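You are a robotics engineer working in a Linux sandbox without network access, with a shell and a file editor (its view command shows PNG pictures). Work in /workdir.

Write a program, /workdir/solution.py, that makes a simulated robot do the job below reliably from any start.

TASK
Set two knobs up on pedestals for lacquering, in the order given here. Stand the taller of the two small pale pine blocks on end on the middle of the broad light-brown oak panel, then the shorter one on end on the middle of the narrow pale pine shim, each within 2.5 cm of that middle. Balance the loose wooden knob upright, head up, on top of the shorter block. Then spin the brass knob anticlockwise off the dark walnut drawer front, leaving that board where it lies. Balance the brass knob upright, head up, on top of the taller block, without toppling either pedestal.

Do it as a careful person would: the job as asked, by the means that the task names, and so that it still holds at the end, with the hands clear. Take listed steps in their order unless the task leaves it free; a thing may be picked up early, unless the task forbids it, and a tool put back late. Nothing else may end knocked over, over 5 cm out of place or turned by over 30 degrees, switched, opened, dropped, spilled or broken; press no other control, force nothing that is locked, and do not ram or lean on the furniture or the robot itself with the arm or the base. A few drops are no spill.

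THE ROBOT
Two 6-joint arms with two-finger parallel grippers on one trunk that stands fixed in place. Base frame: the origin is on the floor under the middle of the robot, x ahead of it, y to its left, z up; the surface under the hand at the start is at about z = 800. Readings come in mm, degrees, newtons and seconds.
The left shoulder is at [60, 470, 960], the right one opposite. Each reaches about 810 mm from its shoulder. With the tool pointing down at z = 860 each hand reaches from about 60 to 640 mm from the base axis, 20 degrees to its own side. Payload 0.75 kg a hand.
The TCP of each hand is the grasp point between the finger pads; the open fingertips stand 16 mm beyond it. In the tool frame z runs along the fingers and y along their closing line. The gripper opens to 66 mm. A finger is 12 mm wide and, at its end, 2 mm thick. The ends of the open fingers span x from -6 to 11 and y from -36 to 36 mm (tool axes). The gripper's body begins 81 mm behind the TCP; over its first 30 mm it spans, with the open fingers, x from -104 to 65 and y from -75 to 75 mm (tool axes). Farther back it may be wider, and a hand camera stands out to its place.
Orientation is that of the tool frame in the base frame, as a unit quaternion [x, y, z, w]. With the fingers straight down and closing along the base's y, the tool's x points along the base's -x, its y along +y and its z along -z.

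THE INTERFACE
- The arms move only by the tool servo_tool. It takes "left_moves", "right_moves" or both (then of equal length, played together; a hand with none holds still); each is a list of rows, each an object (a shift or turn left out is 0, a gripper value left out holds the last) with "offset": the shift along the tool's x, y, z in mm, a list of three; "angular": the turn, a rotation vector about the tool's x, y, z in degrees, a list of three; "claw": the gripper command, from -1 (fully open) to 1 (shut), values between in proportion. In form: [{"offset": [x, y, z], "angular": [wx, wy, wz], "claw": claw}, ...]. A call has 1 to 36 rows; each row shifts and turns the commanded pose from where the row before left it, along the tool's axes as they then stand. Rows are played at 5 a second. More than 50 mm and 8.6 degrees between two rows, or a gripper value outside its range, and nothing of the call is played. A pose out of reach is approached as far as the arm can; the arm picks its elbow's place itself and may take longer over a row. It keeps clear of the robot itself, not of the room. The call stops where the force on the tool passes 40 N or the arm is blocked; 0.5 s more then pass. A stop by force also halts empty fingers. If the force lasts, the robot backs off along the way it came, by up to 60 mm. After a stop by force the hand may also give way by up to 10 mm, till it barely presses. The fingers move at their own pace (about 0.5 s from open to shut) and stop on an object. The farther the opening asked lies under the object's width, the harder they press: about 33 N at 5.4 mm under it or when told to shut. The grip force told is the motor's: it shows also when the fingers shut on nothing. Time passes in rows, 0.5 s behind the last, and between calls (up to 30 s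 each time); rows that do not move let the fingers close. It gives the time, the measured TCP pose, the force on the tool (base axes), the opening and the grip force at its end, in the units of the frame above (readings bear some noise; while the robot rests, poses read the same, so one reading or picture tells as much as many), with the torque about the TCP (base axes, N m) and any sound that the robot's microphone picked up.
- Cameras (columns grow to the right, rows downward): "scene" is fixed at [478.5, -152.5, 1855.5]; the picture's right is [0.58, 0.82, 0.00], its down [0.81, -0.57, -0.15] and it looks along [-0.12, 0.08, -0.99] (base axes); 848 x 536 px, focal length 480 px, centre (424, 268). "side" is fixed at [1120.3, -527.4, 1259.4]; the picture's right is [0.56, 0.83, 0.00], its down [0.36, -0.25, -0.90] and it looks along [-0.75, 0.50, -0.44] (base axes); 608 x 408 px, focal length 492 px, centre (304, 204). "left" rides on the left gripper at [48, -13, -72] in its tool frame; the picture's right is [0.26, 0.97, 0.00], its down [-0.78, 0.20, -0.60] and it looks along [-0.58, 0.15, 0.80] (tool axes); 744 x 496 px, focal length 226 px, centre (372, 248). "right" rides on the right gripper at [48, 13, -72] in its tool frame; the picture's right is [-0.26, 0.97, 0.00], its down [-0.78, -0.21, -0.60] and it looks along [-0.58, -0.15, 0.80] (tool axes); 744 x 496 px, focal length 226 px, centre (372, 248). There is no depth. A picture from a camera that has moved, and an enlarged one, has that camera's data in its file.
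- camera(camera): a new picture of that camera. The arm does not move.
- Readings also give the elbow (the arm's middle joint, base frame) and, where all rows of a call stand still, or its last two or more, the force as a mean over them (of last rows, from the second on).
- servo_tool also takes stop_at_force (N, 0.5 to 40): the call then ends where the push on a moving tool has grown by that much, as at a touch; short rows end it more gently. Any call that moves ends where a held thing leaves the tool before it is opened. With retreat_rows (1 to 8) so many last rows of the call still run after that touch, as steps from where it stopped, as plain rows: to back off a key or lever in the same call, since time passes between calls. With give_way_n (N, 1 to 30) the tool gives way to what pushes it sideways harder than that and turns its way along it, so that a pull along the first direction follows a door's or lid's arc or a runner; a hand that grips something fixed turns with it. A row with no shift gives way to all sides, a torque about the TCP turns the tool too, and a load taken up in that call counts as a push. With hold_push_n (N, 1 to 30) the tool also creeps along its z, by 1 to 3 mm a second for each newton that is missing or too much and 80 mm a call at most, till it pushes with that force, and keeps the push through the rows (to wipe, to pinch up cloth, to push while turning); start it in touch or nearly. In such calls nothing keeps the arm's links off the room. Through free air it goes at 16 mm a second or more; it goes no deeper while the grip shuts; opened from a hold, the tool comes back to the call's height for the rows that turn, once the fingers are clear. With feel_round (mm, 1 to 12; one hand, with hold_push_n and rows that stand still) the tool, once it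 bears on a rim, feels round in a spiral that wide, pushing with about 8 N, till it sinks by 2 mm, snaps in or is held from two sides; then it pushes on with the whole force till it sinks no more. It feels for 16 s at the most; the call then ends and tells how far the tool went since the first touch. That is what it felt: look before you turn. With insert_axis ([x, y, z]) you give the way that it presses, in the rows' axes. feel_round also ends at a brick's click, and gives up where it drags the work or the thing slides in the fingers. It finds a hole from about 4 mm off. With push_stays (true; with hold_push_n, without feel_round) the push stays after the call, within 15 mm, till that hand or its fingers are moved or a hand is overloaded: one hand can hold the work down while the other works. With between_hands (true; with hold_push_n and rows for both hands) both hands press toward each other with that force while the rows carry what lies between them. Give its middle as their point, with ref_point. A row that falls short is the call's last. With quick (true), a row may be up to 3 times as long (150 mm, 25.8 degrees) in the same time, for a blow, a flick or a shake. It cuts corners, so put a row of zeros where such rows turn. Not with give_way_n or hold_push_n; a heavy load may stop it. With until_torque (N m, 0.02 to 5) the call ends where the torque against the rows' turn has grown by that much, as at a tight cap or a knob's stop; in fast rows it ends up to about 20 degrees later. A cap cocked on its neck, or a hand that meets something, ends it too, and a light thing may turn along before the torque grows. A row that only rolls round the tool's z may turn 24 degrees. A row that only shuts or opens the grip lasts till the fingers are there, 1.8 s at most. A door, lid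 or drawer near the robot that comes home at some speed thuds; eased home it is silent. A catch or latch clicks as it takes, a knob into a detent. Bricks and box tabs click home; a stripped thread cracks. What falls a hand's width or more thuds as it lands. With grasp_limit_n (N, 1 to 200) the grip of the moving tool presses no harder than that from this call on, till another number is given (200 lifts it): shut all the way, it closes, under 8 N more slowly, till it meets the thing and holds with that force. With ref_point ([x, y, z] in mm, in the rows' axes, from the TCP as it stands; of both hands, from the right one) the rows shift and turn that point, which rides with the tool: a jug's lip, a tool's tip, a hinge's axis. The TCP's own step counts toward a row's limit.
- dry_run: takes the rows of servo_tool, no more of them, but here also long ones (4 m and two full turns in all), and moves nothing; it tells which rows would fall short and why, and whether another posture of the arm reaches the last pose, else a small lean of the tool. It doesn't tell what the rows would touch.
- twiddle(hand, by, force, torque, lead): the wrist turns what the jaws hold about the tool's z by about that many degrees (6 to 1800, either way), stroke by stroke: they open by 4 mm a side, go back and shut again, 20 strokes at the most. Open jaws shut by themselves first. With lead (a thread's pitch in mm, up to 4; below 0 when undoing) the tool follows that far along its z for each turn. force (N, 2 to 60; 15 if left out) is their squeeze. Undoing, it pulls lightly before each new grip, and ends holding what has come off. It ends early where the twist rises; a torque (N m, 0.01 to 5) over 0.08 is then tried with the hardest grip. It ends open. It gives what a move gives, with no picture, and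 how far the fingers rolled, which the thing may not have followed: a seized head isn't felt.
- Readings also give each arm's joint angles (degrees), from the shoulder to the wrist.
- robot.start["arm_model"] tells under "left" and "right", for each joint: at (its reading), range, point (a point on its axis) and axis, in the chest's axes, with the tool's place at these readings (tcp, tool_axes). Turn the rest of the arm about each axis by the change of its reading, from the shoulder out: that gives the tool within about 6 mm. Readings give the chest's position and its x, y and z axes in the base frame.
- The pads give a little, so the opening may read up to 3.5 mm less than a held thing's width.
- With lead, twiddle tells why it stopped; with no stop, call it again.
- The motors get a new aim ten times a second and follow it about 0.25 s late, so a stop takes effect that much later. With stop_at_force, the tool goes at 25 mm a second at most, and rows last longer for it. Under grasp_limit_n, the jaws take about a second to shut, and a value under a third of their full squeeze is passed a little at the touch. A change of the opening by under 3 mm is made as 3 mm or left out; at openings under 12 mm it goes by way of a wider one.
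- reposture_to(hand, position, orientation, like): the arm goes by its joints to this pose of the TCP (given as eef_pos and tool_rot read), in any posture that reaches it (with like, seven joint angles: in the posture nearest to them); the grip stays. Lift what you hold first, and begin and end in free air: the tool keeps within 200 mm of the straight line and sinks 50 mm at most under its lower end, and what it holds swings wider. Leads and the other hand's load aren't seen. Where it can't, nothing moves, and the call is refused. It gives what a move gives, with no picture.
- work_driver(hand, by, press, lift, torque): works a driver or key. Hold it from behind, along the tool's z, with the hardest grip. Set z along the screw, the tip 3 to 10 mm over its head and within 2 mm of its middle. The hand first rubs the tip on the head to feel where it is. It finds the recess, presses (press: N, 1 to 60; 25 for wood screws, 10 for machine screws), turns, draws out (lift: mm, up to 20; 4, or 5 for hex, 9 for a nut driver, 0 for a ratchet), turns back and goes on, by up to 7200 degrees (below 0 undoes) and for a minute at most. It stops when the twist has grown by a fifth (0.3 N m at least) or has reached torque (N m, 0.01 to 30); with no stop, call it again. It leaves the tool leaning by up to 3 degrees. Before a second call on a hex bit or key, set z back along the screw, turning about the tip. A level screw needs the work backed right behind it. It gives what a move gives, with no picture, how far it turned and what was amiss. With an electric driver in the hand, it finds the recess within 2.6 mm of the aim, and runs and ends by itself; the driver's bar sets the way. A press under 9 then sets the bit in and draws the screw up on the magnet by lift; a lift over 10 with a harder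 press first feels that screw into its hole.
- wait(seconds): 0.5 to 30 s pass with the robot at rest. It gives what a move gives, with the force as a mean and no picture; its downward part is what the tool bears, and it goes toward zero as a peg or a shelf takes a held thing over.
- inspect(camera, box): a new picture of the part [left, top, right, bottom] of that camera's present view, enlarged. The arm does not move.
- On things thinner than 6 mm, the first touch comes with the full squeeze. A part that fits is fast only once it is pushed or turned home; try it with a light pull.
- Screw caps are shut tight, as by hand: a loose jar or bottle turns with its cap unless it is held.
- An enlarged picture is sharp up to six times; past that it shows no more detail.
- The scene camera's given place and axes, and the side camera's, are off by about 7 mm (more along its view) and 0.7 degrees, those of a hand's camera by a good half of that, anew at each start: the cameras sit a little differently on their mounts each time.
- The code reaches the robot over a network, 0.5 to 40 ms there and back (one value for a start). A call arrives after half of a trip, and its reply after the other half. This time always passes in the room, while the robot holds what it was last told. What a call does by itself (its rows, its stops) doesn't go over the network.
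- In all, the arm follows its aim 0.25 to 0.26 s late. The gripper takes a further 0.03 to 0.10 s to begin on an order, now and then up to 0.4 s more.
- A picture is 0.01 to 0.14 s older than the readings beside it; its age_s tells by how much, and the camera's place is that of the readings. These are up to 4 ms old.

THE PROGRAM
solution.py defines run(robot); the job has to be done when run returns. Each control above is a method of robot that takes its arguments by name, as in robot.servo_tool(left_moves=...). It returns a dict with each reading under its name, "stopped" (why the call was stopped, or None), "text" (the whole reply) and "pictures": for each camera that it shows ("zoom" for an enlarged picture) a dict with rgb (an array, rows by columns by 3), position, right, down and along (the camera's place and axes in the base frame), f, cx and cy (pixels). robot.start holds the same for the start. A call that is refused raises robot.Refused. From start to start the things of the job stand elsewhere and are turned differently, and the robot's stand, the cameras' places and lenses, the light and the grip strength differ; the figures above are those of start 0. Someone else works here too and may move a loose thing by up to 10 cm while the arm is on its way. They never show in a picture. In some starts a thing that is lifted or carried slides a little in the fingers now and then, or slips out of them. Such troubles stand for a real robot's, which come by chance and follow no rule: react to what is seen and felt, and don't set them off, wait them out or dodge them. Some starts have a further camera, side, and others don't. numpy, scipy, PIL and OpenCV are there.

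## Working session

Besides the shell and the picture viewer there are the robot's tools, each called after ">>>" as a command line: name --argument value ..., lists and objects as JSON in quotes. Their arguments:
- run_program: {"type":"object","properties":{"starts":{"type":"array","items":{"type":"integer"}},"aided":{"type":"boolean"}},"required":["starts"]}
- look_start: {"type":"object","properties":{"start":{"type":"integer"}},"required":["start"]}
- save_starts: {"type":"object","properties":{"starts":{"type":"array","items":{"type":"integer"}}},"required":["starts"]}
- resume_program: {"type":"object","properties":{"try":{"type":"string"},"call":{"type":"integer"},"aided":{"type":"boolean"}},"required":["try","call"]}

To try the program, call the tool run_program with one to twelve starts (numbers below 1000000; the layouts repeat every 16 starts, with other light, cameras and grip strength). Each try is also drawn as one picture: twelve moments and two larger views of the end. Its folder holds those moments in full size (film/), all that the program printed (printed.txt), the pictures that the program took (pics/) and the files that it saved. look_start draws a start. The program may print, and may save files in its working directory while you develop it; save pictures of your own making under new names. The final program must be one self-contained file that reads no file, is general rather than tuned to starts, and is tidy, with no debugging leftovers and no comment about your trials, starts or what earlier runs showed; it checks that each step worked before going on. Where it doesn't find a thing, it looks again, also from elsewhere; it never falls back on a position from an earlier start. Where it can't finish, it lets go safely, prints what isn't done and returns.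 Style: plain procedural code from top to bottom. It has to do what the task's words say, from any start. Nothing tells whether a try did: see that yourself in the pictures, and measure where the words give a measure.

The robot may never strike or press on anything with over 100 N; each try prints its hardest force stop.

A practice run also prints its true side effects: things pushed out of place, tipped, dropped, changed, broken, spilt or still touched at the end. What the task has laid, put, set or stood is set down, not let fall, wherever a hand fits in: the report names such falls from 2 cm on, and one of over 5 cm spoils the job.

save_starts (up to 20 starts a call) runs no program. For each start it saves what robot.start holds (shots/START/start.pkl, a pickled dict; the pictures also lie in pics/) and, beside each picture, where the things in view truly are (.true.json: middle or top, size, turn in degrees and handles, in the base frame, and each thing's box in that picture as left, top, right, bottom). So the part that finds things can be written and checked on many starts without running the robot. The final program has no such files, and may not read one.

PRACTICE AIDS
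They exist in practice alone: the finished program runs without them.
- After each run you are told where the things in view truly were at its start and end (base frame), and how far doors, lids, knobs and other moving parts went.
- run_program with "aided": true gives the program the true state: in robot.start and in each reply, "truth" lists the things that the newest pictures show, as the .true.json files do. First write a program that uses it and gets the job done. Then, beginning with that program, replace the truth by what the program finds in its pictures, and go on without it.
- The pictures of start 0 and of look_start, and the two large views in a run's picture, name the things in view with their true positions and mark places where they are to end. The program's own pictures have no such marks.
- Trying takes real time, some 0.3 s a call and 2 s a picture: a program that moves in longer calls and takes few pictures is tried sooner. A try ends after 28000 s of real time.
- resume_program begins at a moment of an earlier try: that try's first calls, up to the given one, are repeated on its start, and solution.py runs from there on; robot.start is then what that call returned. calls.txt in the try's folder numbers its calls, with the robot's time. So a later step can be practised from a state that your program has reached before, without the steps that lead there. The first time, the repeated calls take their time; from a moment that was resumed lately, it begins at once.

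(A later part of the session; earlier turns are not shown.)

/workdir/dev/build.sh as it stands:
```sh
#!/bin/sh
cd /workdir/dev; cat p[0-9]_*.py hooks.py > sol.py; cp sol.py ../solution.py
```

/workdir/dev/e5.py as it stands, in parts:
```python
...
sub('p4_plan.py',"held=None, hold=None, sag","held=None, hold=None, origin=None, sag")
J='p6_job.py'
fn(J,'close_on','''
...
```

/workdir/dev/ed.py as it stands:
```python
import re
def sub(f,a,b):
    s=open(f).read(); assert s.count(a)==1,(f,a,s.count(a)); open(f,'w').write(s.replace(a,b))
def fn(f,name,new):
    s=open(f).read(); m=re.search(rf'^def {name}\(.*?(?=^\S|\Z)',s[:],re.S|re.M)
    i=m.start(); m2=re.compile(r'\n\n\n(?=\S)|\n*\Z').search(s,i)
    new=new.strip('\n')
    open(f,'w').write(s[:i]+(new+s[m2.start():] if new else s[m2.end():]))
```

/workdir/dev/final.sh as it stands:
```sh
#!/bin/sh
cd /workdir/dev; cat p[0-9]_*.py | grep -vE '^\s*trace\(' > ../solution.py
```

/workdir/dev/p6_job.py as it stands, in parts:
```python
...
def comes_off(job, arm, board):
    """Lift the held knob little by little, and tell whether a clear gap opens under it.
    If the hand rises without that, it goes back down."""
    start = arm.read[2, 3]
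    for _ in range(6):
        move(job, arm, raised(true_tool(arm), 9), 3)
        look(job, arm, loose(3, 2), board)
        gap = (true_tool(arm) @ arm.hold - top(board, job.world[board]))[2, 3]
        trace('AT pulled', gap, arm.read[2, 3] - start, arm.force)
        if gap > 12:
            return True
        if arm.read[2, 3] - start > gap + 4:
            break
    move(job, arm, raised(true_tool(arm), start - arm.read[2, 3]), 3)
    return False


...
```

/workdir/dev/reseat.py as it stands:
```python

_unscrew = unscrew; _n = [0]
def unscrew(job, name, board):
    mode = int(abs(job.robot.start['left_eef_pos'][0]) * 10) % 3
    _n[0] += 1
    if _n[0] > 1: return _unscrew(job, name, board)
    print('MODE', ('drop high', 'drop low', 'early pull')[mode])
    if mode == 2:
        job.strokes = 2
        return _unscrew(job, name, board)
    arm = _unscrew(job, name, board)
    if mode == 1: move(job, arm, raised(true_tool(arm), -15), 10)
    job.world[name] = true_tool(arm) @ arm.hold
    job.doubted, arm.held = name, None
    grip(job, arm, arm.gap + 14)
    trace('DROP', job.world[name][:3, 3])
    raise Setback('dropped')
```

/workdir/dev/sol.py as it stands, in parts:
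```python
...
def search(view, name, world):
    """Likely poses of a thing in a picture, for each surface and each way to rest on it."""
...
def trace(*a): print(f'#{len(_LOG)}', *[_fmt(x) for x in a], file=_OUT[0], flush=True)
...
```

>>> run_program --starts '[14,43,34,21,32,17]' --aided true

```text
start 14: the program ran to its end; ended at 317 s after 220 calls; force stops 1, the hardest at 40 N; side effects: none; picture: runs/032_start14/film.png
truly, at the start (base frame, mm): pine block middle [255.0, -157.0, 835.0], turned 17.0 degrees; oak panel middle [617.0, -271.0, 808.0], turned -172.0 degrees; pine block middle [271.0, 215.0, 825.0], turned 91.0 degrees; pine shim middle [563.0, 241.0, 807.0], turned -97.0 degrees; large oak knob middle [414.0, 238.0, 820.0], turned -24.0 degrees; walnut drawer front middle [370.0, -20.0, 810.0], turned -90.0 degrees; brass knob middle [370.0, -20.0, 836.0], turned -90.0 degrees
truly, at the end (base frame, mm): pine block middle [616.0, -272.0, 851.0], turned 20.0 degrees; oak panel middle [617.0, -271.0, 808.0], turned -172.0 degrees; pine block middle [564.0, 240.0, 839.0], turned 155.0 degrees; pine shim middle [563.0, 241.0, 807.0], turned -97.0 degrees; large oak knob middle [563.0, 240.0, 884.0], turned -18.0 degrees; walnut drawer front middle [359.0, -37.0, 810.0], turned -91.0 degrees; brass knob middle [617.0, -272.0, 902.0], turned -89.0 degrees; sanding sleeve middle [424.0, -628.0, 820.0], turned 35.0 degrees; sanding sleeve middle [447.0, -500.0, 820.0], turned 10.0 degrees
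Setback: the short block slipped out of the fingers.
MODE early pull
Setback: the right arm was stopped: stopped in row 4 (right hand): the force on the tool passed its limit at 40 N (the readings are from after the stop); the commanded pose is now the measured one.
Setback: the drawer front is not where it was.
Both knobs stand on their pedestals.
real 570 cpu 59

start 43: the program ran to its end; ended at 253 s after 181 calls; force stops 0; side effects: none; picture: runs/032_start43/film.png
truly, at the start (base frame, mm): pine block middle [385.0, -161.0, 835.0], turned 40.0 degrees; oak panel middle [566.0, -217.0, 808.0], turned -96.0 degrees; pine block middle [397.0, 234.0, 825.0], turned 68.0 degrees; pine shim middle [695.0, 202.0, 807.0], turned -161.0 degrees; large oak knob middle [469.0, 327.0, 820.0], turned -110.0 degrees; walnut drawer front middle [370.0, 30.0, 810.0], turned -90.0 degrees; brass knob middle [370.0, 30.0, 836.0], turned -90.0 degrees; sanding sleeve middle [447.0, -450.0, 820.0], turned 10.0 degrees
truly, at the end (base frame, mm): pine block middle [567.0, -217.0, 851.0], turned 28.0 degrees; oak panel middle [566.0, -217.0, 808.0], turned -96.0 degrees; pine block middle [698.0, 202.0, 839.0], turned -7.0 degrees; pine shim middle [695.0, 202.0, 807.0], turned -161.0 degrees; large oak knob middle [697.0, 202.0, 884.0], turned -24.0 degrees; walnut drawer front middle [365.0, 37.0, 810.0], turned -89.0 degrees; brass knob middle [567.0, -217.0, 902.0], turned -27.0 degrees; sanding sleeve middle [424.0, -578.0, 820.0], turned 35.0 degrees; sanding sleeve middle [447.0, -450.0, 820.0], turned 10.0 degrees
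MODE early pull
Both knobs stand on their pedestals.
real 461 cpu 43

start 34: the program ran to its end; ended at 257 s after 177 calls; force stops 0; side effects: none; picture: runs/032_start34/film.png
truly, at the start (base frame, mm): pine block middle [374.0, -308.0, 835.0], turned 158.0 degrees; oak panel middle [669.0, -125.0, 808.0], turned -114.0 degrees; pine block middle [347.0, 214.0, 825.0], turned -99.0 degrees; pine shim middle [690.0, 178.0, 807.0], turned -75.0 degrees; large oak knob middle [483.0, 273.0, 820.0], turned 144.0 degrees; walnut drawer front middle [420.0, -20.0, 810.0], turned -90.0 degrees; brass knob middle [420.0, -20.0, 836.0], turned -90.0 degrees
truly, at the end (base frame, mm): pine block middle [668.0, -123.0, 851.0], turned -167.0 degrees; oak panel middle [669.0, -125.0, 808.0], turned -114.0 degrees; pine block middle [689.0, 175.0, 839.0], turned -41.0 degrees; pine shim middle [690.0, 178.0, 807.0], turned -75.0 degrees; large oak knob middle [689.0, 177.0, 884.0], turned 57.0 degrees; walnut drawer front middle [417.0, -25.0, 810.0], turned -90.0 degrees; brass knob middle [669.0, -123.0, 902.0], turned -141.0 degrees; sanding sleeve middle [474.0, -628.0, 820.0], turned 35.0 degrees; sanding sleeve middle [497.0, -500.0, 820.0], turned 10.0 degrees
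MODE early pull
Both knobs stand on their pedestals.
real 460 cpu 44

start 21: the program ran to its end; ended at 203 s after 148 calls; force stops 0; side effects: none; picture: runs/032_start21/film.png
truly, at the start (base frame, mm): pine block middle [286.0, -327.0, 835.0], turned -44.0 degrees; oak panel middle [478.0, -363.0, 808.0], turned 103.0 degrees; pine block middle [327.0, 127.0, 825.0], turned 164.0 degrees; pine shim middle [671.0, 127.0, 807.0], turned 13.0 degrees; large oak knob middle [433.0, 197.0, 820.0], turned -63.0 degrees; walnut drawer front middle [370.0, -70.0, 810.0], turned -90.0 degrees; brass knob middle [370.0, -70.0, 836.0], turned -90.0 degrees
truly, at the end (base frame, mm): pine block middle [478.0, -363.0, 851.0], turned -76.0 degrees; oak panel middle [478.0, -363.0, 808.0], turned 103.0 degrees; pine block middle [671.0, 128.0, 839.0], turned -120.0 degrees; pine shim middle [671.0, 127.0, 807.0], turned 13.0 degrees; large oak knob middle [672.0, 128.0, 884.0], turned -92.0 degrees; walnut drawer front middle [364.0, -83.0, 810.0], turned -90.0 degrees; brass knob middle [479.0, -364.0, 902.0], turned -68.0 degrees; sanding sleeve middle [447.0, -550.0, 820.0], turned 10.0 degrees; sanding sleeve middle [424.0, -678.0, 820.0], turned 35.0 degrees
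MODE early pull
Both knobs stand on their pedestals.
real 367 cpu 37

start 32: the program ran to its end; ended at 246 s after 173 calls; force stops 1, the hardest at 40 N; side effects: none; picture: runs/032_start32/film.png
truly, at the start (base frame, mm): pine block middle [282.0, -327.0, 835.0], turned -104.0 degrees; oak panel middle [548.0, -342.0, 808.0], turned -98.0 degrees; pine block middle [363.0, 182.0, 825.0], turned 95.0 degrees; pine shim middle [683.0, 138.0, 807.0], turned 56.0 degrees; large oak knob middle [452.0, 206.0, 820.0], turned 59.0 degrees; walnut drawer front middle [370.0, -20.0, 810.0], turned -90.0 degrees; brass knob middle [370.0, -20.0, 836.0], turned -90.0 degrees; sanding sleeve middle [447.0, -500.0, 820.0], turned 10.0 degrees
truly, at the end (base frame, mm): pine block middle [549.0, -343.0, 851.0], turned -166.0 degrees; oak panel middle [548.0, -342.0, 808.0], turned -98.0 degrees; pine block middle [682.0, 139.0, 839.0], turned 77.0 degrees; pine shim middle [683.0, 138.0, 807.0], turned 56.0 degrees; large oak knob middle [681.0, 139.0, 884.0], turned 151.0 degrees; walnut drawer front middle [345.0, -41.0, 810.0], turned -88.0 degrees; brass knob middle [549.0, -344.0, 902.0], turned -72.0 degrees; sanding sleeve middle [424.0, -628.0, 820.0], turned 35.0 degrees; sanding sleeve middle [447.0, -500.0, 820.0], turned 10.0 degrees
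MODE early pull
Setback: the right arm was stopped: stopped in row 3 (right hand): the force on the tool passed its limit at 40 N (the readings are from after the stop); the commanded pose is now the measured one.
Both knobs stand on their pedestals.
real 442 cpu 44

start 17: the program ran to its end; ended at 287 s after 206 calls; force stops 0; side effects: none; picture: runs/032_start17/film.png
truly, at the start (base frame, mm): pine block middle [500.0, -341.0, 835.0], turned 1.0 degrees; oak panel middle [702.0, -358.0, 808.0], turned -162.0 degrees; pine block middle [435.0, 87.0, 825.0], turned -143.0 degrees; pine shim middle [567.0, -84.0, 807.0], turned 97.0 degrees; large oak knob middle [520.0, 100.0, 820.0], turned -59.0 degrees; walnut drawer front middle [420.0, -120.0, 810.0], turned -90.0 degrees; brass knob middle [420.0, -120.0, 836.0], turned -90.0 degrees
truly, at the end (base frame, mm): pine block middle [702.0, -356.0, 851.0], turned -80.0 degrees; oak panel middle [702.0, -358.0, 808.0], turned -162.0 degrees; pine block middle [567.0, -83.0, 839.0], turned -113.0 degrees; pine shim middle [567.0, -84.0, 807.0], turned 97.0 degrees; large oak knob middle [568.0, -83.0, 884.0], turned -113.0 degrees; walnut drawer front middle [400.0, -144.0, 810.0], turned -91.0 degrees; brass knob middle [703.0, -356.0, 902.0], turned 34.0 degrees; sanding sleeve middle [497.0, -600.0, 820.0], turned 10.0 degrees; sanding sleeve middle [474.0, -728.0, 820.0], turned 35.0 degrees
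MODE early pull
Setback: the brass knob slipped out of the fingers.
Both knobs stand on their pedestals.
real 517 cpu 53
```

```bash
cd /workdir/dev; ./build.sh; for r in ../runs/032_*; do echo "== $(basename $r)"; grep -E "AT pulled|AT turned|RESYNC|SETBACK" $r/trace.txt | cut -c1-70; done
```

```text
== 032_start14
#51 SETBACK the short block slipped out of the fingers
#127 AT pulled 0.72 1.51 [-7.8 -10.6 -10.3]
#129 AT pulled 0.74 4.41 [-7.4 -10.0 -14.4]
#131 AT pulled 0.79 8.72 [-3.7 -5.8 -16.5]
#134 AT turned [-0.2 -1.2 3.4]
#136 AT pulled 3.64 5.18 [3.1 2.8 -15.4]
#138 AT pulled 3.67 7.1 [-0.3 -0.4 -18.5]
#139 SETBACK the right arm was stopped: stopped in row 4 (right hand):
#158 AT pulled 3.67 1.52 [-3.6 -5.9 -13.2]
#160 AT pulled 3.69 3.76 [-5.8 -7.3 -14.5]
#162 AT pulled 3.76 9.74 [-5.2 -7.4 -17.1]
#165 AT turned [0.6 1.2 5.2]
#167 AT pulled 17.72 12.19 [-0.6 0.2 -9.6]
#170 SETBACK the drawer front is not where it was
== 032_start17
#115 AT pulled 0.61 1.66 [-2.9 -2.9 -15.3]
#117 AT pulled -0.57 3.18 [-3.1 -2.8 -18.0]
#119 AT pulled -0.88 6.21 [-1.8 -2.3 -18.7]
#122 AT turned [0.7 -9.3 3.0]
#124 AT pulled 2.91 3.09 [1.0 2.5 -20.1]
#125 SETBACK the brass knob slipped out of the fingers
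#149 AT pulled 3.21 1.23 [-5.1 -6.0 -14.7]
#151 AT pulled 2.54 2.72 [0.6 0.6 -17.9]
#153 AT pulled 1.89 5.32 [0.8 -0.6 -20.5]
#155 AT pulled 2.32 10.97 [0.2 1.0 -20.2]
#158 AT turned [0.1 -13.4 4.7]
#160 AT pulled 24.87 19.93 [0.9 0.9 -8.4]
== 032_start21
#105 AT pulled 1.18 0.78 [-1.1 -0.9 -16.2]
#107 AT pulled 1.35 2.31 [0.2 2.2 -18.7]
#109 AT pulled 1.69 5.3 [-0.1 -0.7 -18.5]
#111 AT pulled 1.71 10.78 [-2.1 0.0 -20.2]
#114 AT turned [-0.6 -3.5 -0.2]
#116 AT pulled 3 4.36 [2.9 4.9 -18.7]
#118 AT pulled 3.74 10.49 [0.4 0.1 -19.3]
#130 AT turned [0.6 -1.9 5.0]
#132 AT pulled 14.06 8.77 [2.4 4.6 -7.7]
== 032_start32
#107 AT pulled 0.74 0.58 [-7.0 -11.5 -14.1]
#109 AT pulled 0.75 0.98 [2.9 4.5 -14.5]
#111 AT pulled 0.77 2.03 [-1.5 -2.0 -17.5]
#113 AT pulled 0.88 4.3 [-0.5 -2.1 -19.9]
#115 AT pulled 0.94 10.11 [-1.1 -1.0 -20.2]
#118 AT turned [-5.3 1.4 -0.2]
#120 AT pulled 3.58 2.87 [1.3 1.4 -19.4]
#122 AT pulled 3.76 6.02 [1.4 4.3 -21.4]
#123 SETBACK the right arm was stopped: stopped in row 3 (right hand):
#142 AT pulled 3.97 1.94 [3.0 5.1 -11.1]
#144 AT pulled 3.89 2.93 [-3.3 -7.0 -15.6]
#146 AT pulled 3.99 3.59 [3.6 4.1 -17.3]
#148 AT pulled 4.02 6.69 [1.4 3.6 -17.7]
#150 AT pulled 3.89 9.23 [1.8 2.8 -20.1]
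#153 AT turned [-1.4 -2.4 7.0]
#155 AT pulled 29.93 22.86 [1.1 3.9 -7.3]
== 032_start34
#106 AT pulled 0.75 0.24 [12.1 15.4 -8.2]
#108 AT pulled 0.81 5.1 [-15.9 -18.7 -14.6]
#111 AT turned [0.3 -0.0 3.6]
#113 AT pulled 3.7 2.4 [-8.5 -10.5 -12.5]
#115 AT pulled 3.7 7.48 [-7.8 -9.7 -11.8]
#117 AT pulled 3.7 14.84 [-16.2 -20.4 -14.8]
#131 AT turned [0.6 -2.8 5.4]
#133 AT pulled 14.58 8.81 [-4.8 -5.6 -8.3]
== 032_start43
#107 AT pulled 0.7 2.75 [-6.9 8.0 -12.9]
#109 AT pulled 0.91 6.37 [-6.3 8.8 -14.4]
#112 AT turned [0.1 1.1 3.5]
#114 AT pulled 3.66 3.84 [-3.1 3.1 -15.9]
#116 AT pulled 3.72 7.36 [-2.1 3.8 -17.7]
#118 AT pulled 3.86 12.74 [4.0 -5.9 -15.8]
#135 AT turned [0.1 -0.1 5.5]
#137 AT pulled 12.93 7.72 [-1.8 1.5 -9.3]
```

```bash
cd /workdir/dev; python - <<'E'
import glob,re,numpy as np
F=[]
for f in sorted(glob.glob('../runs/0[12]*/trace.txt')+glob.glob('../runs/030*/trace.txt')):
    if re.search('/02[0-3]_',f): continue
    last=None
    for l in open(f):
        m=re.search(r' move .* F \[(\S+) (\S+) (\S+)\]',l)
        if m:last=float(m[3])
        if 'AT pulled' in l:F.append(last)
F=np.sort(F);print(len(F),F[:12],np.percentile(F,[5,50,95]))
E
```

```text
60 [-10.7 -10.3 -10.3 -10.2 -10.2 -10.1 -10.   -9.8  -9.7  -9.7  -9.7  -9.6] [-10.205  -8.8    -5.595]
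```

```bash
cd /workdir/dev; python - <<'E'
from ed import *
sub('p6_job.py','''    If the hand rises without that, it goes back down."""''','''    If the hand rises without that, or takes the board's weight, it goes back down."""''')
sub('p6_job.py','''        if arm.read[2, 3] - start > gap + 4:
''','''        if arm.read[2, 3] - start > gap + 4 or arm.force[2] < -14:
''')
E
./build.sh; sed 's/^    mode = .*/    mode = 2/' reseat.py >> ../solution.py; python -c "import sol"; sed -n 90,108p p6_job.py
```

```text
def comes_off(job, arm, board):
    """Lift the held knob little by little, and tell whether a clear gap opens under it.
    If the hand rises without that, or takes the board's weight, it goes back down."""
    start = arm.read[2, 3]
    for _ in range(6):
        move(job, arm, raised(true_tool(arm), 9), 3)
        look(job, arm, loose(3, 2), board)
        gap = (true_tool(arm) @ arm.hold - top(board, job.world[board]))[2, 3]
        trace('AT pulled', gap, arm.read[2, 3] - start, arm.force)
        if gap > 12:
            return True
        if arm.read[2, 3] - start > gap + 4 or arm.force[2] < -14:
            break
    move(job, arm, raised(true_tool(arm), start - arm.read[2, 3]), 3)
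    return False


def let_go(job, arm):
```

>>> run_program --starts '[14,32,17,21]' --aided true

```text
start 14: the program ran to its end; ended at 321 s after 228 calls; force stops 0; side effects: none; picture: runs/033_start14/film.png
truly, at the start (base frame, mm): pine block middle [255.0, -157.0, 835.0], turned 17.0 degrees; oak panel middle [617.0, -271.0, 808.0], turned -172.0 degrees; pine block middle [271.0, 215.0, 825.0], turned 91.0 degrees; pine shim middle [563.0, 241.0, 807.0], turned -97.0 degrees; large oak knob middle [414.0, 238.0, 820.0], turned -24.0 degrees; walnut drawer front middle [370.0, -20.0, 810.0], turned -90.0 degrees; brass knob middle [370.0, -20.0, 836.0], turned -90.0 degrees
truly, at the end (base frame, mm): pine block middle [616.0, -271.0, 851.0], turned -10.0 degrees; oak panel middle [617.0, -271.0, 808.0], turned -172.0 degrees; pine block middle [562.0, 241.0, 839.0], turned 156.0 degrees; pine shim middle [563.0, 241.0, 807.0], turned -97.0 degrees; large oak knob middle [563.0, 241.0, 884.0], turned -18.0 degrees; walnut drawer front middle [367.0, -28.0, 810.0], turned -91.0 degrees; brass knob middle [616.0, -269.0, 902.0], turned -114.0 degrees; sanding sleeve middle [424.0, -628.0, 820.0], turned 35.0 degrees; sanding sleeve middle [447.0, -500.0, 820.0], turned 10.0 degrees
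Setback: the tall block slipped out of the fingers.
Setback: the tall block is not where it was.
Setback: the short block slipped out of the fingers.
MODE early pull
Both knobs stand on their pedestals.
real 572 cpu 57

start 32: the program ran to its end; ended at 206 s after 148 calls; force stops 0; side effects: none; picture: runs/033_start32/film.png
truly, at the start (base frame, mm): pine block middle [282.0, -327.0, 835.0], turned -104.0 degrees; oak panel middle [548.0, -342.0, 808.0], turned -98.0 degrees; pine block middle [363.0, 182.0, 825.0], turned 95.0 degrees; pine shim middle [683.0, 138.0, 807.0], turned 56.0 degrees; large oak knob middle [452.0, 206.0, 820.0], turned 59.0 degrees; walnut drawer front middle [370.0, -20.0, 810.0], turned -90.0 degrees; brass knob middle [370.0, -20.0, 836.0], turned -90.0 degrees; sanding sleeve middle [447.0, -500.0, 820.0], turned 10.0 degrees
truly, at the end (base frame, mm): pine block middle [549.0, -341.0, 851.0], turned -166.0 degrees; oak panel middle [548.0, -342.0, 808.0], turned -98.0 degrees; pine block middle [684.0, 136.0, 839.0], turned 77.0 degrees; pine shim middle [683.0, 138.0, 807.0], turned 56.0 degrees; large oak knob middle [686.0, 136.0, 884.0], turned 136.0 degrees; walnut drawer front middle [368.0, -23.0, 810.0], turned -91.0 degrees; brass knob middle [549.0, -342.0, 902.0], turned -69.0 degrees; sanding sleeve middle [424.0, -628.0, 820.0], turned 35.0 degrees; sanding sleeve middle [447.0, -500.0, 820.0], turned 10.0 degrees
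MODE early pull
Both knobs stand on their pedestals.
real 371 cpu 34

start 17: the program ran to its end; ended at 237 s after 171 calls; force stops 0; side effects: none; picture: runs/033_start17/film.png
truly, at the start (base frame, mm): pine block middle [500.0, -341.0, 835.0], turned 1.0 degrees; oak panel middle [702.0, -358.0, 808.0], turned -162.0 degrees; pine block middle [435.0, 87.0, 825.0], turned -143.0 degrees; pine shim middle [567.0, -84.0, 807.0], turned 97.0 degrees; large oak knob middle [520.0, 100.0, 820.0], turned -59.0 degrees; walnut drawer front middle [420.0, -120.0, 810.0], turned -90.0 degrees; brass knob middle [420.0, -120.0, 836.0], turned -90.0 degrees
truly, at the end (base frame, mm): pine block middle [703.0, -356.0, 851.0], turned -81.0 degrees; oak panel middle [702.0, -358.0, 808.0], turned -162.0 degrees; pine block middle [568.0, -83.0, 839.0], turned -113.0 degrees; pine shim middle [567.0, -84.0, 807.0], turned 97.0 degrees; large oak knob middle [567.0, -82.0, 884.0], turned -112.0 degrees; walnut drawer front middle [418.0, -123.0, 810.0], turned -92.0 degrees; brass knob middle [704.0, -357.0, 902.0], turned -27.0 degrees; sanding sleeve middle [497.0, -600.0, 820.0], turned 10.0 degrees; sanding sleeve middle [474.0, -728.0, 820.0], turned 35.0 degrees
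MODE early pull
Both knobs stand on their pedestals.
real 429 cpu 41

start 21: the program ran to its end; ended at 189 s after 140 calls; force stops 0; side effects: none; picture: runs/033_start21/film.png
truly, at the start (base frame, mm): pine block middle [286.0, -327.0, 835.0], turned -44.0 degrees; oak panel middle [478.0, -363.0, 808.0], turned 103.0 degrees; pine block middle [327.0, 127.0, 825.0], turned 164.0 degrees; pine shim middle [671.0, 127.0, 807.0], turned 13.0 degrees; large oak knob middle [433.0, 197.0, 820.0], turned -63.0 degrees; walnut drawer front middle [370.0, -70.0, 810.0], turned -90.0 degrees; brass knob middle [370.0, -70.0, 836.0], turned -90.0 degrees
truly, at the end (base frame, mm): pine block middle [478.0, -362.0, 851.0], turned -77.0 degrees; oak panel middle [478.0, -363.0, 808.0], turned 103.0 degrees; pine block middle [671.0, 128.0, 839.0], turned -119.0 degrees; pine shim middle [671.0, 127.0, 807.0], turned 13.0 degrees; large oak knob middle [671.0, 129.0, 884.0], turned -93.0 degrees; walnut drawer front middle [368.0, -74.0, 810.0], turned -91.0 degrees; brass knob middle [477.0, -362.0, 902.0], turned -63.0 degrees; sanding sleeve middle [447.0, -550.0, 820.0], turned 10.0 degrees; sanding sleeve middle [424.0, -678.0, 820.0], turned 35.0 degrees
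MODE early pull
Both knobs stand on their pedestals.
real 342 cpu 33
```

```bash
cd /workdir/dev; ./build.sh; ./final.sh; cp ../solution.py old/c5/final3.py; cd ..; wc -l solution.py; awk 'length>100{print FILENAME": "FNR}' solution.py; grep -nE "trace|truth|pickle|open\(" solution.py; python -c "import solution; print('imports')"; python -m pyflakes solution.py 2>&1 | head; ls runs | tail -3; md5sum solution.py
```

```text
1334 solution.py
imports
python3.13: No module named pyflakes
033_start17
033_start21
033_start32
1dff7a936d627297435e9ce108ef53aa  solution.py
```

>>> run_program --starts '[50008,60009,70010,80011,90012,100013,200014,300015,400000,500001,600002,700003]'

```text
start 50008: the program ran to its end; ended at 199 s after 141 calls; force stops 0; side effects: none; picture: runs/034_start50008/film.png
truly, at the start (base frame, mm): pine block middle [376.0, -280.0, 835.0], turned -112.0 degrees; oak panel middle [555.0, -360.0, 808.0], turned 63.0 degrees; pine block middle [353.0, 177.0, 825.0], turned -37.0 degrees; pine shim middle [590.0, 193.0, 807.0], turned -53.0 degrees; large oak knob middle [418.0, 129.0, 820.0], turned 101.0 degrees; walnut drawer front middle [370.0, -70.0, 810.0], turned -90.0 degrees; brass knob middle [370.0, -70.0, 836.0], turned -90.0 degrees
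truly, at the end (base frame, mm): pine block middle [556.0, -359.0, 851.0], turned -170.0 degrees; oak panel middle [555.0, -360.0, 808.0], turned 63.0 degrees; pine block middle [590.0, 190.0, 839.0], turned 62.0 degrees; pine shim middle [590.0, 193.0, 807.0], turned -53.0 degrees; large oak knob middle [590.0, 191.0, 884.0], turned 148.0 degrees; walnut drawer front middle [370.0, -70.0, 810.0], turned -90.0 degrees; brass knob middle [556.0, -360.0, 902.0], turned -67.0 degrees; sanding sleeve middle [447.0, -550.0, 820.0], turned 10.0 degrees; sanding sleeve middle [424.0, -678.0, 820.0], turned 35.0 degrees
Both knobs stand on their pedestals.

start 60009: the program ran to its end; ended at 226 s after 167 calls; force stops 0; side effects: none; picture: runs/034_start60009/film.png
truly, at the start (base frame, mm): pine block middle [412.0, -295.0, 835.0], turned -120.0 degrees; oak panel middle [684.0, -243.0, 808.0], turned 69.0 degrees; pine block middle [275.0, 219.0, 825.0], turned 27.0 degrees; pine shim middle [542.0, 82.0, 807.0], turned -99.0 degrees; large oak knob middle [403.0, 190.0, 820.0], turned -138.0 degrees; walnut drawer front middle [370.0, -70.0, 810.0], turned -90.0 degrees; brass knob middle [370.0, -70.0, 836.0], turned -90.0 degrees
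truly, at the end (base frame, mm): pine block middle [684.0, -243.0, 851.0], turned -70.0 degrees; oak panel middle [684.0, -243.0, 808.0], turned 69.0 degrees; pine block middle [543.0, 79.0, 839.0], turned -40.0 degrees; pine shim middle [542.0, 82.0, 807.0], turned -99.0 degrees; large oak knob middle [542.0, 78.0, 884.0], turned -103.0 degrees; walnut drawer front middle [370.0, -71.0, 810.0], turned -90.0 degrees; brass knob middle [684.0, -243.0, 902.0], turned -20.0 degrees; sanding sleeve middle [447.0, -550.0, 820.0], turned 10.0 degrees; sanding sleeve middle [424.0, -678.0, 820.0], turned 35.0 degrees
Both knobs stand on their pedestals.

start 70010: the program ran to its end; ended at 232 s after 171 calls; force stops 0; side effects: none; picture: runs/034_start70010/film.png
truly, at the start (base frame, mm): pine block middle [383.0, -270.0, 835.0], turned 157.0 degrees; oak panel middle [642.0, -163.0, 808.0], turned 116.0 degrees; pine block middle [388.0, 311.0, 825.0], turned -116.0 degrees; pine shim middle [642.0, 144.0, 807.0], turned -124.0 degrees; large oak knob middle [459.0, 296.0, 820.0], turned 103.0 degrees; walnut drawer front middle [370.0, 30.0, 810.0], turned -90.0 degrees; brass knob middle [370.0, 30.0, 836.0], turned -90.0 degrees
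truly, at the end (base frame, mm): pine block middle [643.0, -162.0, 851.0], turned -152.0 degrees; oak panel middle [642.0, -163.0, 808.0], turned 116.0 degrees; pine block middle [642.0, 144.0, 839.0], turned 152.0 degrees; pine shim middle [642.0, 144.0, 807.0], turned -124.0 degrees; large oak knob middle [643.0, 145.0, 884.0], turned 148.0 degrees; walnut drawer front middle [370.0, 30.0, 810.0], turned -90.0 degrees; brass knob middle [644.0, -161.0, 902.0], turned 37.0 degrees; sanding sleeve middle [424.0, -578.0, 820.0], turned 35.0 degrees; sanding sleeve middle [447.0, -450.0, 820.0], turned 10.0 degrees
Both knobs stand on their pedestals.

start 80011: the program ran to its end; ended at 339 s after 247 calls; force stops 0; side effects: none; picture: runs/034_start80011/film.png
truly, at the start (base frame, mm): pine block middle [385.0, -161.0, 835.0], turned 40.0 degrees; oak panel middle [566.0, -217.0, 808.0], turned -96.0 degrees; pine block middle [397.0, 234.0, 825.0], turned 68.0 degrees; pine shim middle [695.0, 202.0, 807.0], turned -161.0 degrees; large oak knob middle [469.0, 327.0, 820.0], turned -110.0 degrees; walnut drawer front middle [370.0, 30.0, 810.0], turned -90.0 degrees; brass knob middle [370.0, 30.0, 836.0], turned -90.0 degrees; sanding sleeve middle [447.0, -450.0, 820.0], turned 10.0 degrees
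truly, at the end (base frame, mm): pine block middle [564.0, -216.0, 851.0], turned 177.0 degrees; oak panel middle [566.0, -217.0, 808.0], turned -96.0 degrees; pine block middle [699.0, 203.0, 839.0], turned -7.0 degrees; pine shim middle [695.0, 202.0, 807.0], turned -161.0 degrees; large oak knob middle [698.0, 203.0, 884.0], turned 58.0 degrees; walnut drawer front middle [371.0, 29.0, 810.0], turned -90.0 degrees; brass knob middle [565.0, -215.0, 902.0], turned -37.0 degrees; sanding sleeve middle [424.0, -578.0, 820.0], turned 35.0 degrees; sanding sleeve middle [447.0, -450.0, 820.0], turned 10.0 degrees
Setback: the tall block slipped out of the fingers.
Both knobs stand on their pedestals.

start 90012: the program ran to its end; ended at 228 s after 166 calls; force stops 0; side effects: none; picture: runs/034_start90012/film.png
truly, at the start (base frame, mm): pine block middle [279.0, -273.0, 835.0], turned 93.0 degrees; oak panel middle [683.0, -251.0, 808.0], turned -57.0 degrees; pine block middle [387.0, 302.0, 825.0], turned -33.0 degrees; pine shim middle [554.0, 45.0, 807.0], turned -96.0 degrees; large oak knob middle [457.0, 213.0, 820.0], turned -137.0 degrees; walnut drawer front middle [370.0, -20.0, 810.0], turned -90.0 degrees; brass knob middle [370.0, -20.0, 836.0], turned -90.0 degrees
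truly, at the end (base frame, mm): pine block middle [685.0, -248.0, 851.0], turned 19.0 degrees; oak panel middle [683.0, -251.0, 808.0], turned -57.0 degrees; pine block middle [554.0, 44.0, 839.0], turned -132.0 degrees; pine shim middle [554.0, 45.0, 807.0], turned -96.0 degrees; large oak knob middle [554.0, 45.0, 884.0], turned 151.0 degrees; walnut drawer front middle [370.0, -20.0, 810.0], turned -90.0 degrees; brass knob middle [685.0, -247.0, 902.0], turned 24.0 degrees; sanding sleeve middle [424.0, -628.0, 820.0], turned 35.0 degrees; sanding sleeve middle [447.0, -500.0, 820.0], turned 10.0 degrees
Both knobs stand on their pedestals.

start 100013: the program ran to its end; ended at 247 s after 189 calls; force stops 0; side effects: none; picture: runs/034_start100013/film.png
truly, at the start (base frame, mm): pine block middle [349.0, -308.0, 835.0], turned 76.0 degrees; oak panel middle [579.0, -286.0, 808.0], turned -150.0 degrees; pine block middle [285.0, 243.0, 825.0], turned -147.0 degrees; pine shim middle [582.0, 179.0, 807.0], turned -125.0 degrees; large oak knob middle [426.0, 184.0, 820.0], turned 130.0 degrees; walnut drawer front middle [370.0, -70.0, 810.0], turned -90.0 degrees; brass knob middle [370.0, -70.0, 836.0], turned -90.0 degrees
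truly, at the end (base frame, mm): pine block middle [578.0, -286.0, 851.0], turned 20.0 degrees; oak panel middle [579.0, -286.0, 808.0], turned -150.0 degrees; pine block middle [582.0, 179.0, 839.0], turned 153.0 degrees; pine shim middle [582.0, 179.0, 807.0], turned -125.0 degrees; large oak knob middle [582.0, 177.0, 884.0], turned 177.0 degrees; walnut drawer front middle [371.0, -70.0, 810.0], turned -90.0 degrees; brass knob middle [580.0, -284.0, 902.0], turned -67.0 degrees; sanding sleeve middle [447.0, -550.0, 820.0], turned 10.0 degrees; sanding sleeve middle [424.0, -678.0, 820.0], turned 35.0 degrees
Both knobs stand on their pedestals.

start 200014: the program ran to its end; ended at 235 s after 171 calls; force stops 0; side effects: none; picture: runs/034_start200014/film.png
truly, at the start (base frame, mm): pine block middle [255.0, -157.0, 835.0], turned 17.0 degrees; oak panel middle [617.0, -271.0, 808.0], turned -172.0 degrees; pine block middle [271.0, 215.0, 825.0], turned 91.0 degrees; pine shim middle [563.0, 241.0, 807.0], turned -97.0 degrees; large oak knob middle [414.0, 238.0, 820.0], turned -24.0 degrees; walnut drawer front middle [370.0, -20.0, 810.0], turned -90.0 degrees; brass knob middle [370.0, -20.0, 836.0], turned -90.0 degrees
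truly, at the end (base frame, mm): pine block middle [615.0, -269.0, 851.0], turned 20.0 degrees; oak panel middle [617.0, -271.0, 808.0], turned -172.0 degrees; pine block middle [562.0, 241.0, 839.0], turned 155.0 degrees; pine shim middle [563.0, 241.0, 807.0], turned -97.0 degrees; large oak knob middle [561.0, 240.0, 884.0], turned -19.0 degrees; walnut drawer front middle [371.0, -19.0, 810.0], turned -90.0 degrees; brass knob middle [615.0, -268.0, 902.0], turned -41.0 degrees; sanding sleeve middle [424.0, -628.0, 820.0], turned 35.0 degrees; sanding sleeve middle [447.0, -500.0, 820.0], turned 10.0 degrees
Both knobs stand on their pedestals.

start 300015: the program ran to its end; ended at 245 s after 168 calls; force stops 0; side effects: none; picture: runs/034_start300015/film.png
truly, at the start (base frame, mm): pine block middle [267.0, -296.0, 835.0], turned 158.0 degrees; oak panel middle [649.0, -128.0, 808.0], turned 142.0 degrees; pine block middle [481.0, 287.0, 825.0], turned -126.0 degrees; pine shim middle [646.0, 102.0, 807.0], turned -88.0 degrees; large oak knob middle [404.0, 316.0, 820.0], turned -7.0 degrees; walnut drawer front middle [370.0, 30.0, 810.0], turned -90.0 degrees; brass knob middle [370.0, 30.0, 836.0], turned -90.0 degrees; sanding sleeve middle [447.0, -450.0, 820.0], turned 10.0 degrees
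truly, at the end (base frame, mm): pine block middle [649.0, -126.0, 851.0], turned -163.0 degrees; oak panel middle [649.0, -128.0, 808.0], turned 142.0 degrees; pine block middle [646.0, 102.0, 839.0], turned -16.0 degrees; pine shim middle [646.0, 102.0, 807.0], turned -88.0 degrees; large oak knob middle [646.0, 102.0, 884.0], turned -99.0 degrees; walnut drawer front middle [370.0, 29.0, 810.0], turned -90.0 degrees; brass knob middle [650.0, -126.0, 902.0], turned -71.0 degrees; sanding sleeve middle [424.0, -578.0, 820.0], turned 35.0 degrees; sanding sleeve middle [447.0, -450.0, 820.0], turned 10.0 degrees
Both knobs stand on their pedestals.

start 400000: the program ran to its end; ended at 409 s after 285 calls; force stops 0; side effects: none; picture: runs/034_start400000/film.png
truly, at the start (base frame, mm): pine block middle [282.0, -327.0, 835.0], turned -104.0 degrees; oak panel middle [548.0, -342.0, 808.0], turned -98.0 degrees; pine block middle [363.0, 182.0, 825.0], turned 95.0 degrees; pine shim middle [683.0, 138.0, 807.0], turned 56.0 degrees; large oak knob middle [452.0, 206.0, 820.0], turned 59.0 degrees; walnut drawer front middle [370.0, -20.0, 810.0], turned -90.0 degrees; brass knob middle [370.0, -20.0, 836.0], turned -90.0 degrees
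truly, at the end (base frame, mm): pine block middle [549.0, -343.0, 851.0], turned -77.0 degrees; oak panel middle [548.0, -342.0, 808.0], turned -98.0 degrees; pine block middle [684.0, 139.0, 839.0], turned -42.0 degrees; pine shim middle [683.0, 138.0, 807.0], turned 56.0 degrees; large oak knob middle [684.0, 139.0, 884.0], turned 137.0 degrees; walnut drawer front middle [372.0, -20.0, 810.0], turned -90.0 degrees; brass knob middle [549.0, -343.0, 902.0], turned -86.0 degrees; sanding sleeve middle [424.0, -628.0, 820.0], turned 35.0 degrees; sanding sleeve middle [447.0, -500.0, 820.0], turned 10.0 degrees
Setback: the short block slipped out of the fingers.
Both knobs stand on their pedestals.

start 500001: the program ran to its end; ended at 229 s after 164 calls; force stops 0; side effects: none; picture: runs/034_start500001/film.png
truly, at the start (base frame, mm): pine block middle [500.0, -341.0, 835.0], turned 1.0 degrees; oak panel middle [702.0, -358.0, 808.0], turned -161.0 degrees; pine block middle [435.0, 87.0, 825.0], turned -143.0 degrees; pine shim middle [567.0, -84.0, 807.0], turned 97.0 degrees; large oak knob middle [520.0, 100.0, 820.0], turned -59.0 degrees; walnut drawer front middle [420.0, -120.0, 810.0], turned -90.0 degrees; brass knob middle [420.0, -120.0, 836.0], turned -90.0 degrees
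truly, at the end (base frame, mm): pine block middle [703.0, -356.0, 851.0], turned -79.0 degrees; oak panel middle [702.0, -358.0, 808.0], turned -161.0 degrees; pine block middle [567.0, -83.0, 839.0], turned -111.0 degrees; pine shim middle [567.0, -84.0, 807.0], turned 97.0 degrees; large oak knob middle [566.0, -82.0, 884.0], turned -112.0 degrees; walnut drawer front middle [419.0, -120.0, 810.0], turned -90.0 degrees; brass knob middle [705.0, -355.0, 902.0], turned -24.0 degrees; sanding sleeve middle [497.0, -600.0, 820.0], turned 10.0 degrees; sanding sleeve middle [474.0, -728.0, 820.0], turned 35.0 degrees
Both knobs stand on their pedestals.

start 600002: the program ran to its end; ended at 242 s after 167 calls; force stops 0; side effects: none; picture: runs/034_start600002/film.png
truly, at the start (base frame, mm): pine block middle [374.0, -308.0, 835.0], turned 158.0 degrees; oak panel middle [669.0, -125.0, 808.0], turned -114.0 degrees; pine block middle [347.0, 214.0, 825.0], turned -99.0 degrees; pine shim middle [690.0, 178.0, 807.0], turned -75.0 degrees; large oak knob middle [483.0, 273.0, 820.0], turned 144.0 degrees; walnut drawer front middle [420.0, -20.0, 810.0], turned -90.0 degrees; brass knob middle [420.0, -20.0, 836.0], turned -90.0 degrees
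truly, at the end (base frame, mm): pine block middle [670.0, -125.0, 851.0], turned -165.0 degrees; oak panel middle [669.0, -125.0, 808.0], turned -114.0 degrees; pine block middle [689.0, 176.0, 839.0], turned -24.0 degrees; pine shim middle [690.0, 178.0, 807.0], turned -75.0 degrees; large oak knob middle [687.0, 177.0, 884.0], turned 89.0 degrees; walnut drawer front middle [417.0, -22.0, 810.0], turned -90.0 degrees; brass knob middle [669.0, -125.0, 902.0], turned -128.0 degrees; sanding sleeve middle [474.0, -628.0, 820.0], turned 35.0 degrees; sanding sleeve middle [497.0, -500.0, 820.0], turned 10.0 degrees
Both knobs stand on their pedestals.

start 700003: the program ran to its end; ended at 284 s after 197 calls; force stops 0; side effects: none; picture: runs/034_start700003/film.png
truly, at the start (base frame, mm): pine block middle [323.0, -272.0, 835.0], turned -61.0 degrees; oak panel middle [583.0, -174.0, 808.0], turned 63.0 degrees; pine block middle [473.0, 311.0, 825.0], turned 90.0 degrees; pine shim middle [665.0, 124.0, 807.0], turned -135.0 degrees; large oak knob middle [412.0, 278.0, 820.0], turned -15.0 degrees; walnut drawer front middle [370.0, 30.0, 810.0], turned -90.0 degrees; brass knob middle [370.0, 30.0, 836.0], turned -90.0 degrees; sanding sleeve middle [447.0, -450.0, 820.0], turned 10.0 degrees
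truly, at the end (base frame, mm): pine block middle [583.0, -172.0, 851.0], turned -149.0 degrees; oak panel middle [583.0, -174.0, 808.0], turned 63.0 degrees; pine block middle [665.0, 123.0, 839.0], turned 137.0 degrees; pine shim middle [665.0, 124.0, 807.0], turned -135.0 degrees; large oak knob middle [665.0, 125.0, 884.0], turned 71.0 degrees; walnut drawer front middle [370.0, 30.0, 810.0], turned -90.0 degrees; brass knob middle [583.0, -171.0, 902.0], turned -146.0 degrees; sanding sleeve middle [424.0, -578.0, 820.0], turned 35.0 degrees; sanding sleeve middle [447.0, -450.0, 820.0], turned 10.0 degrees
Both knobs stand on their pedestals.
```

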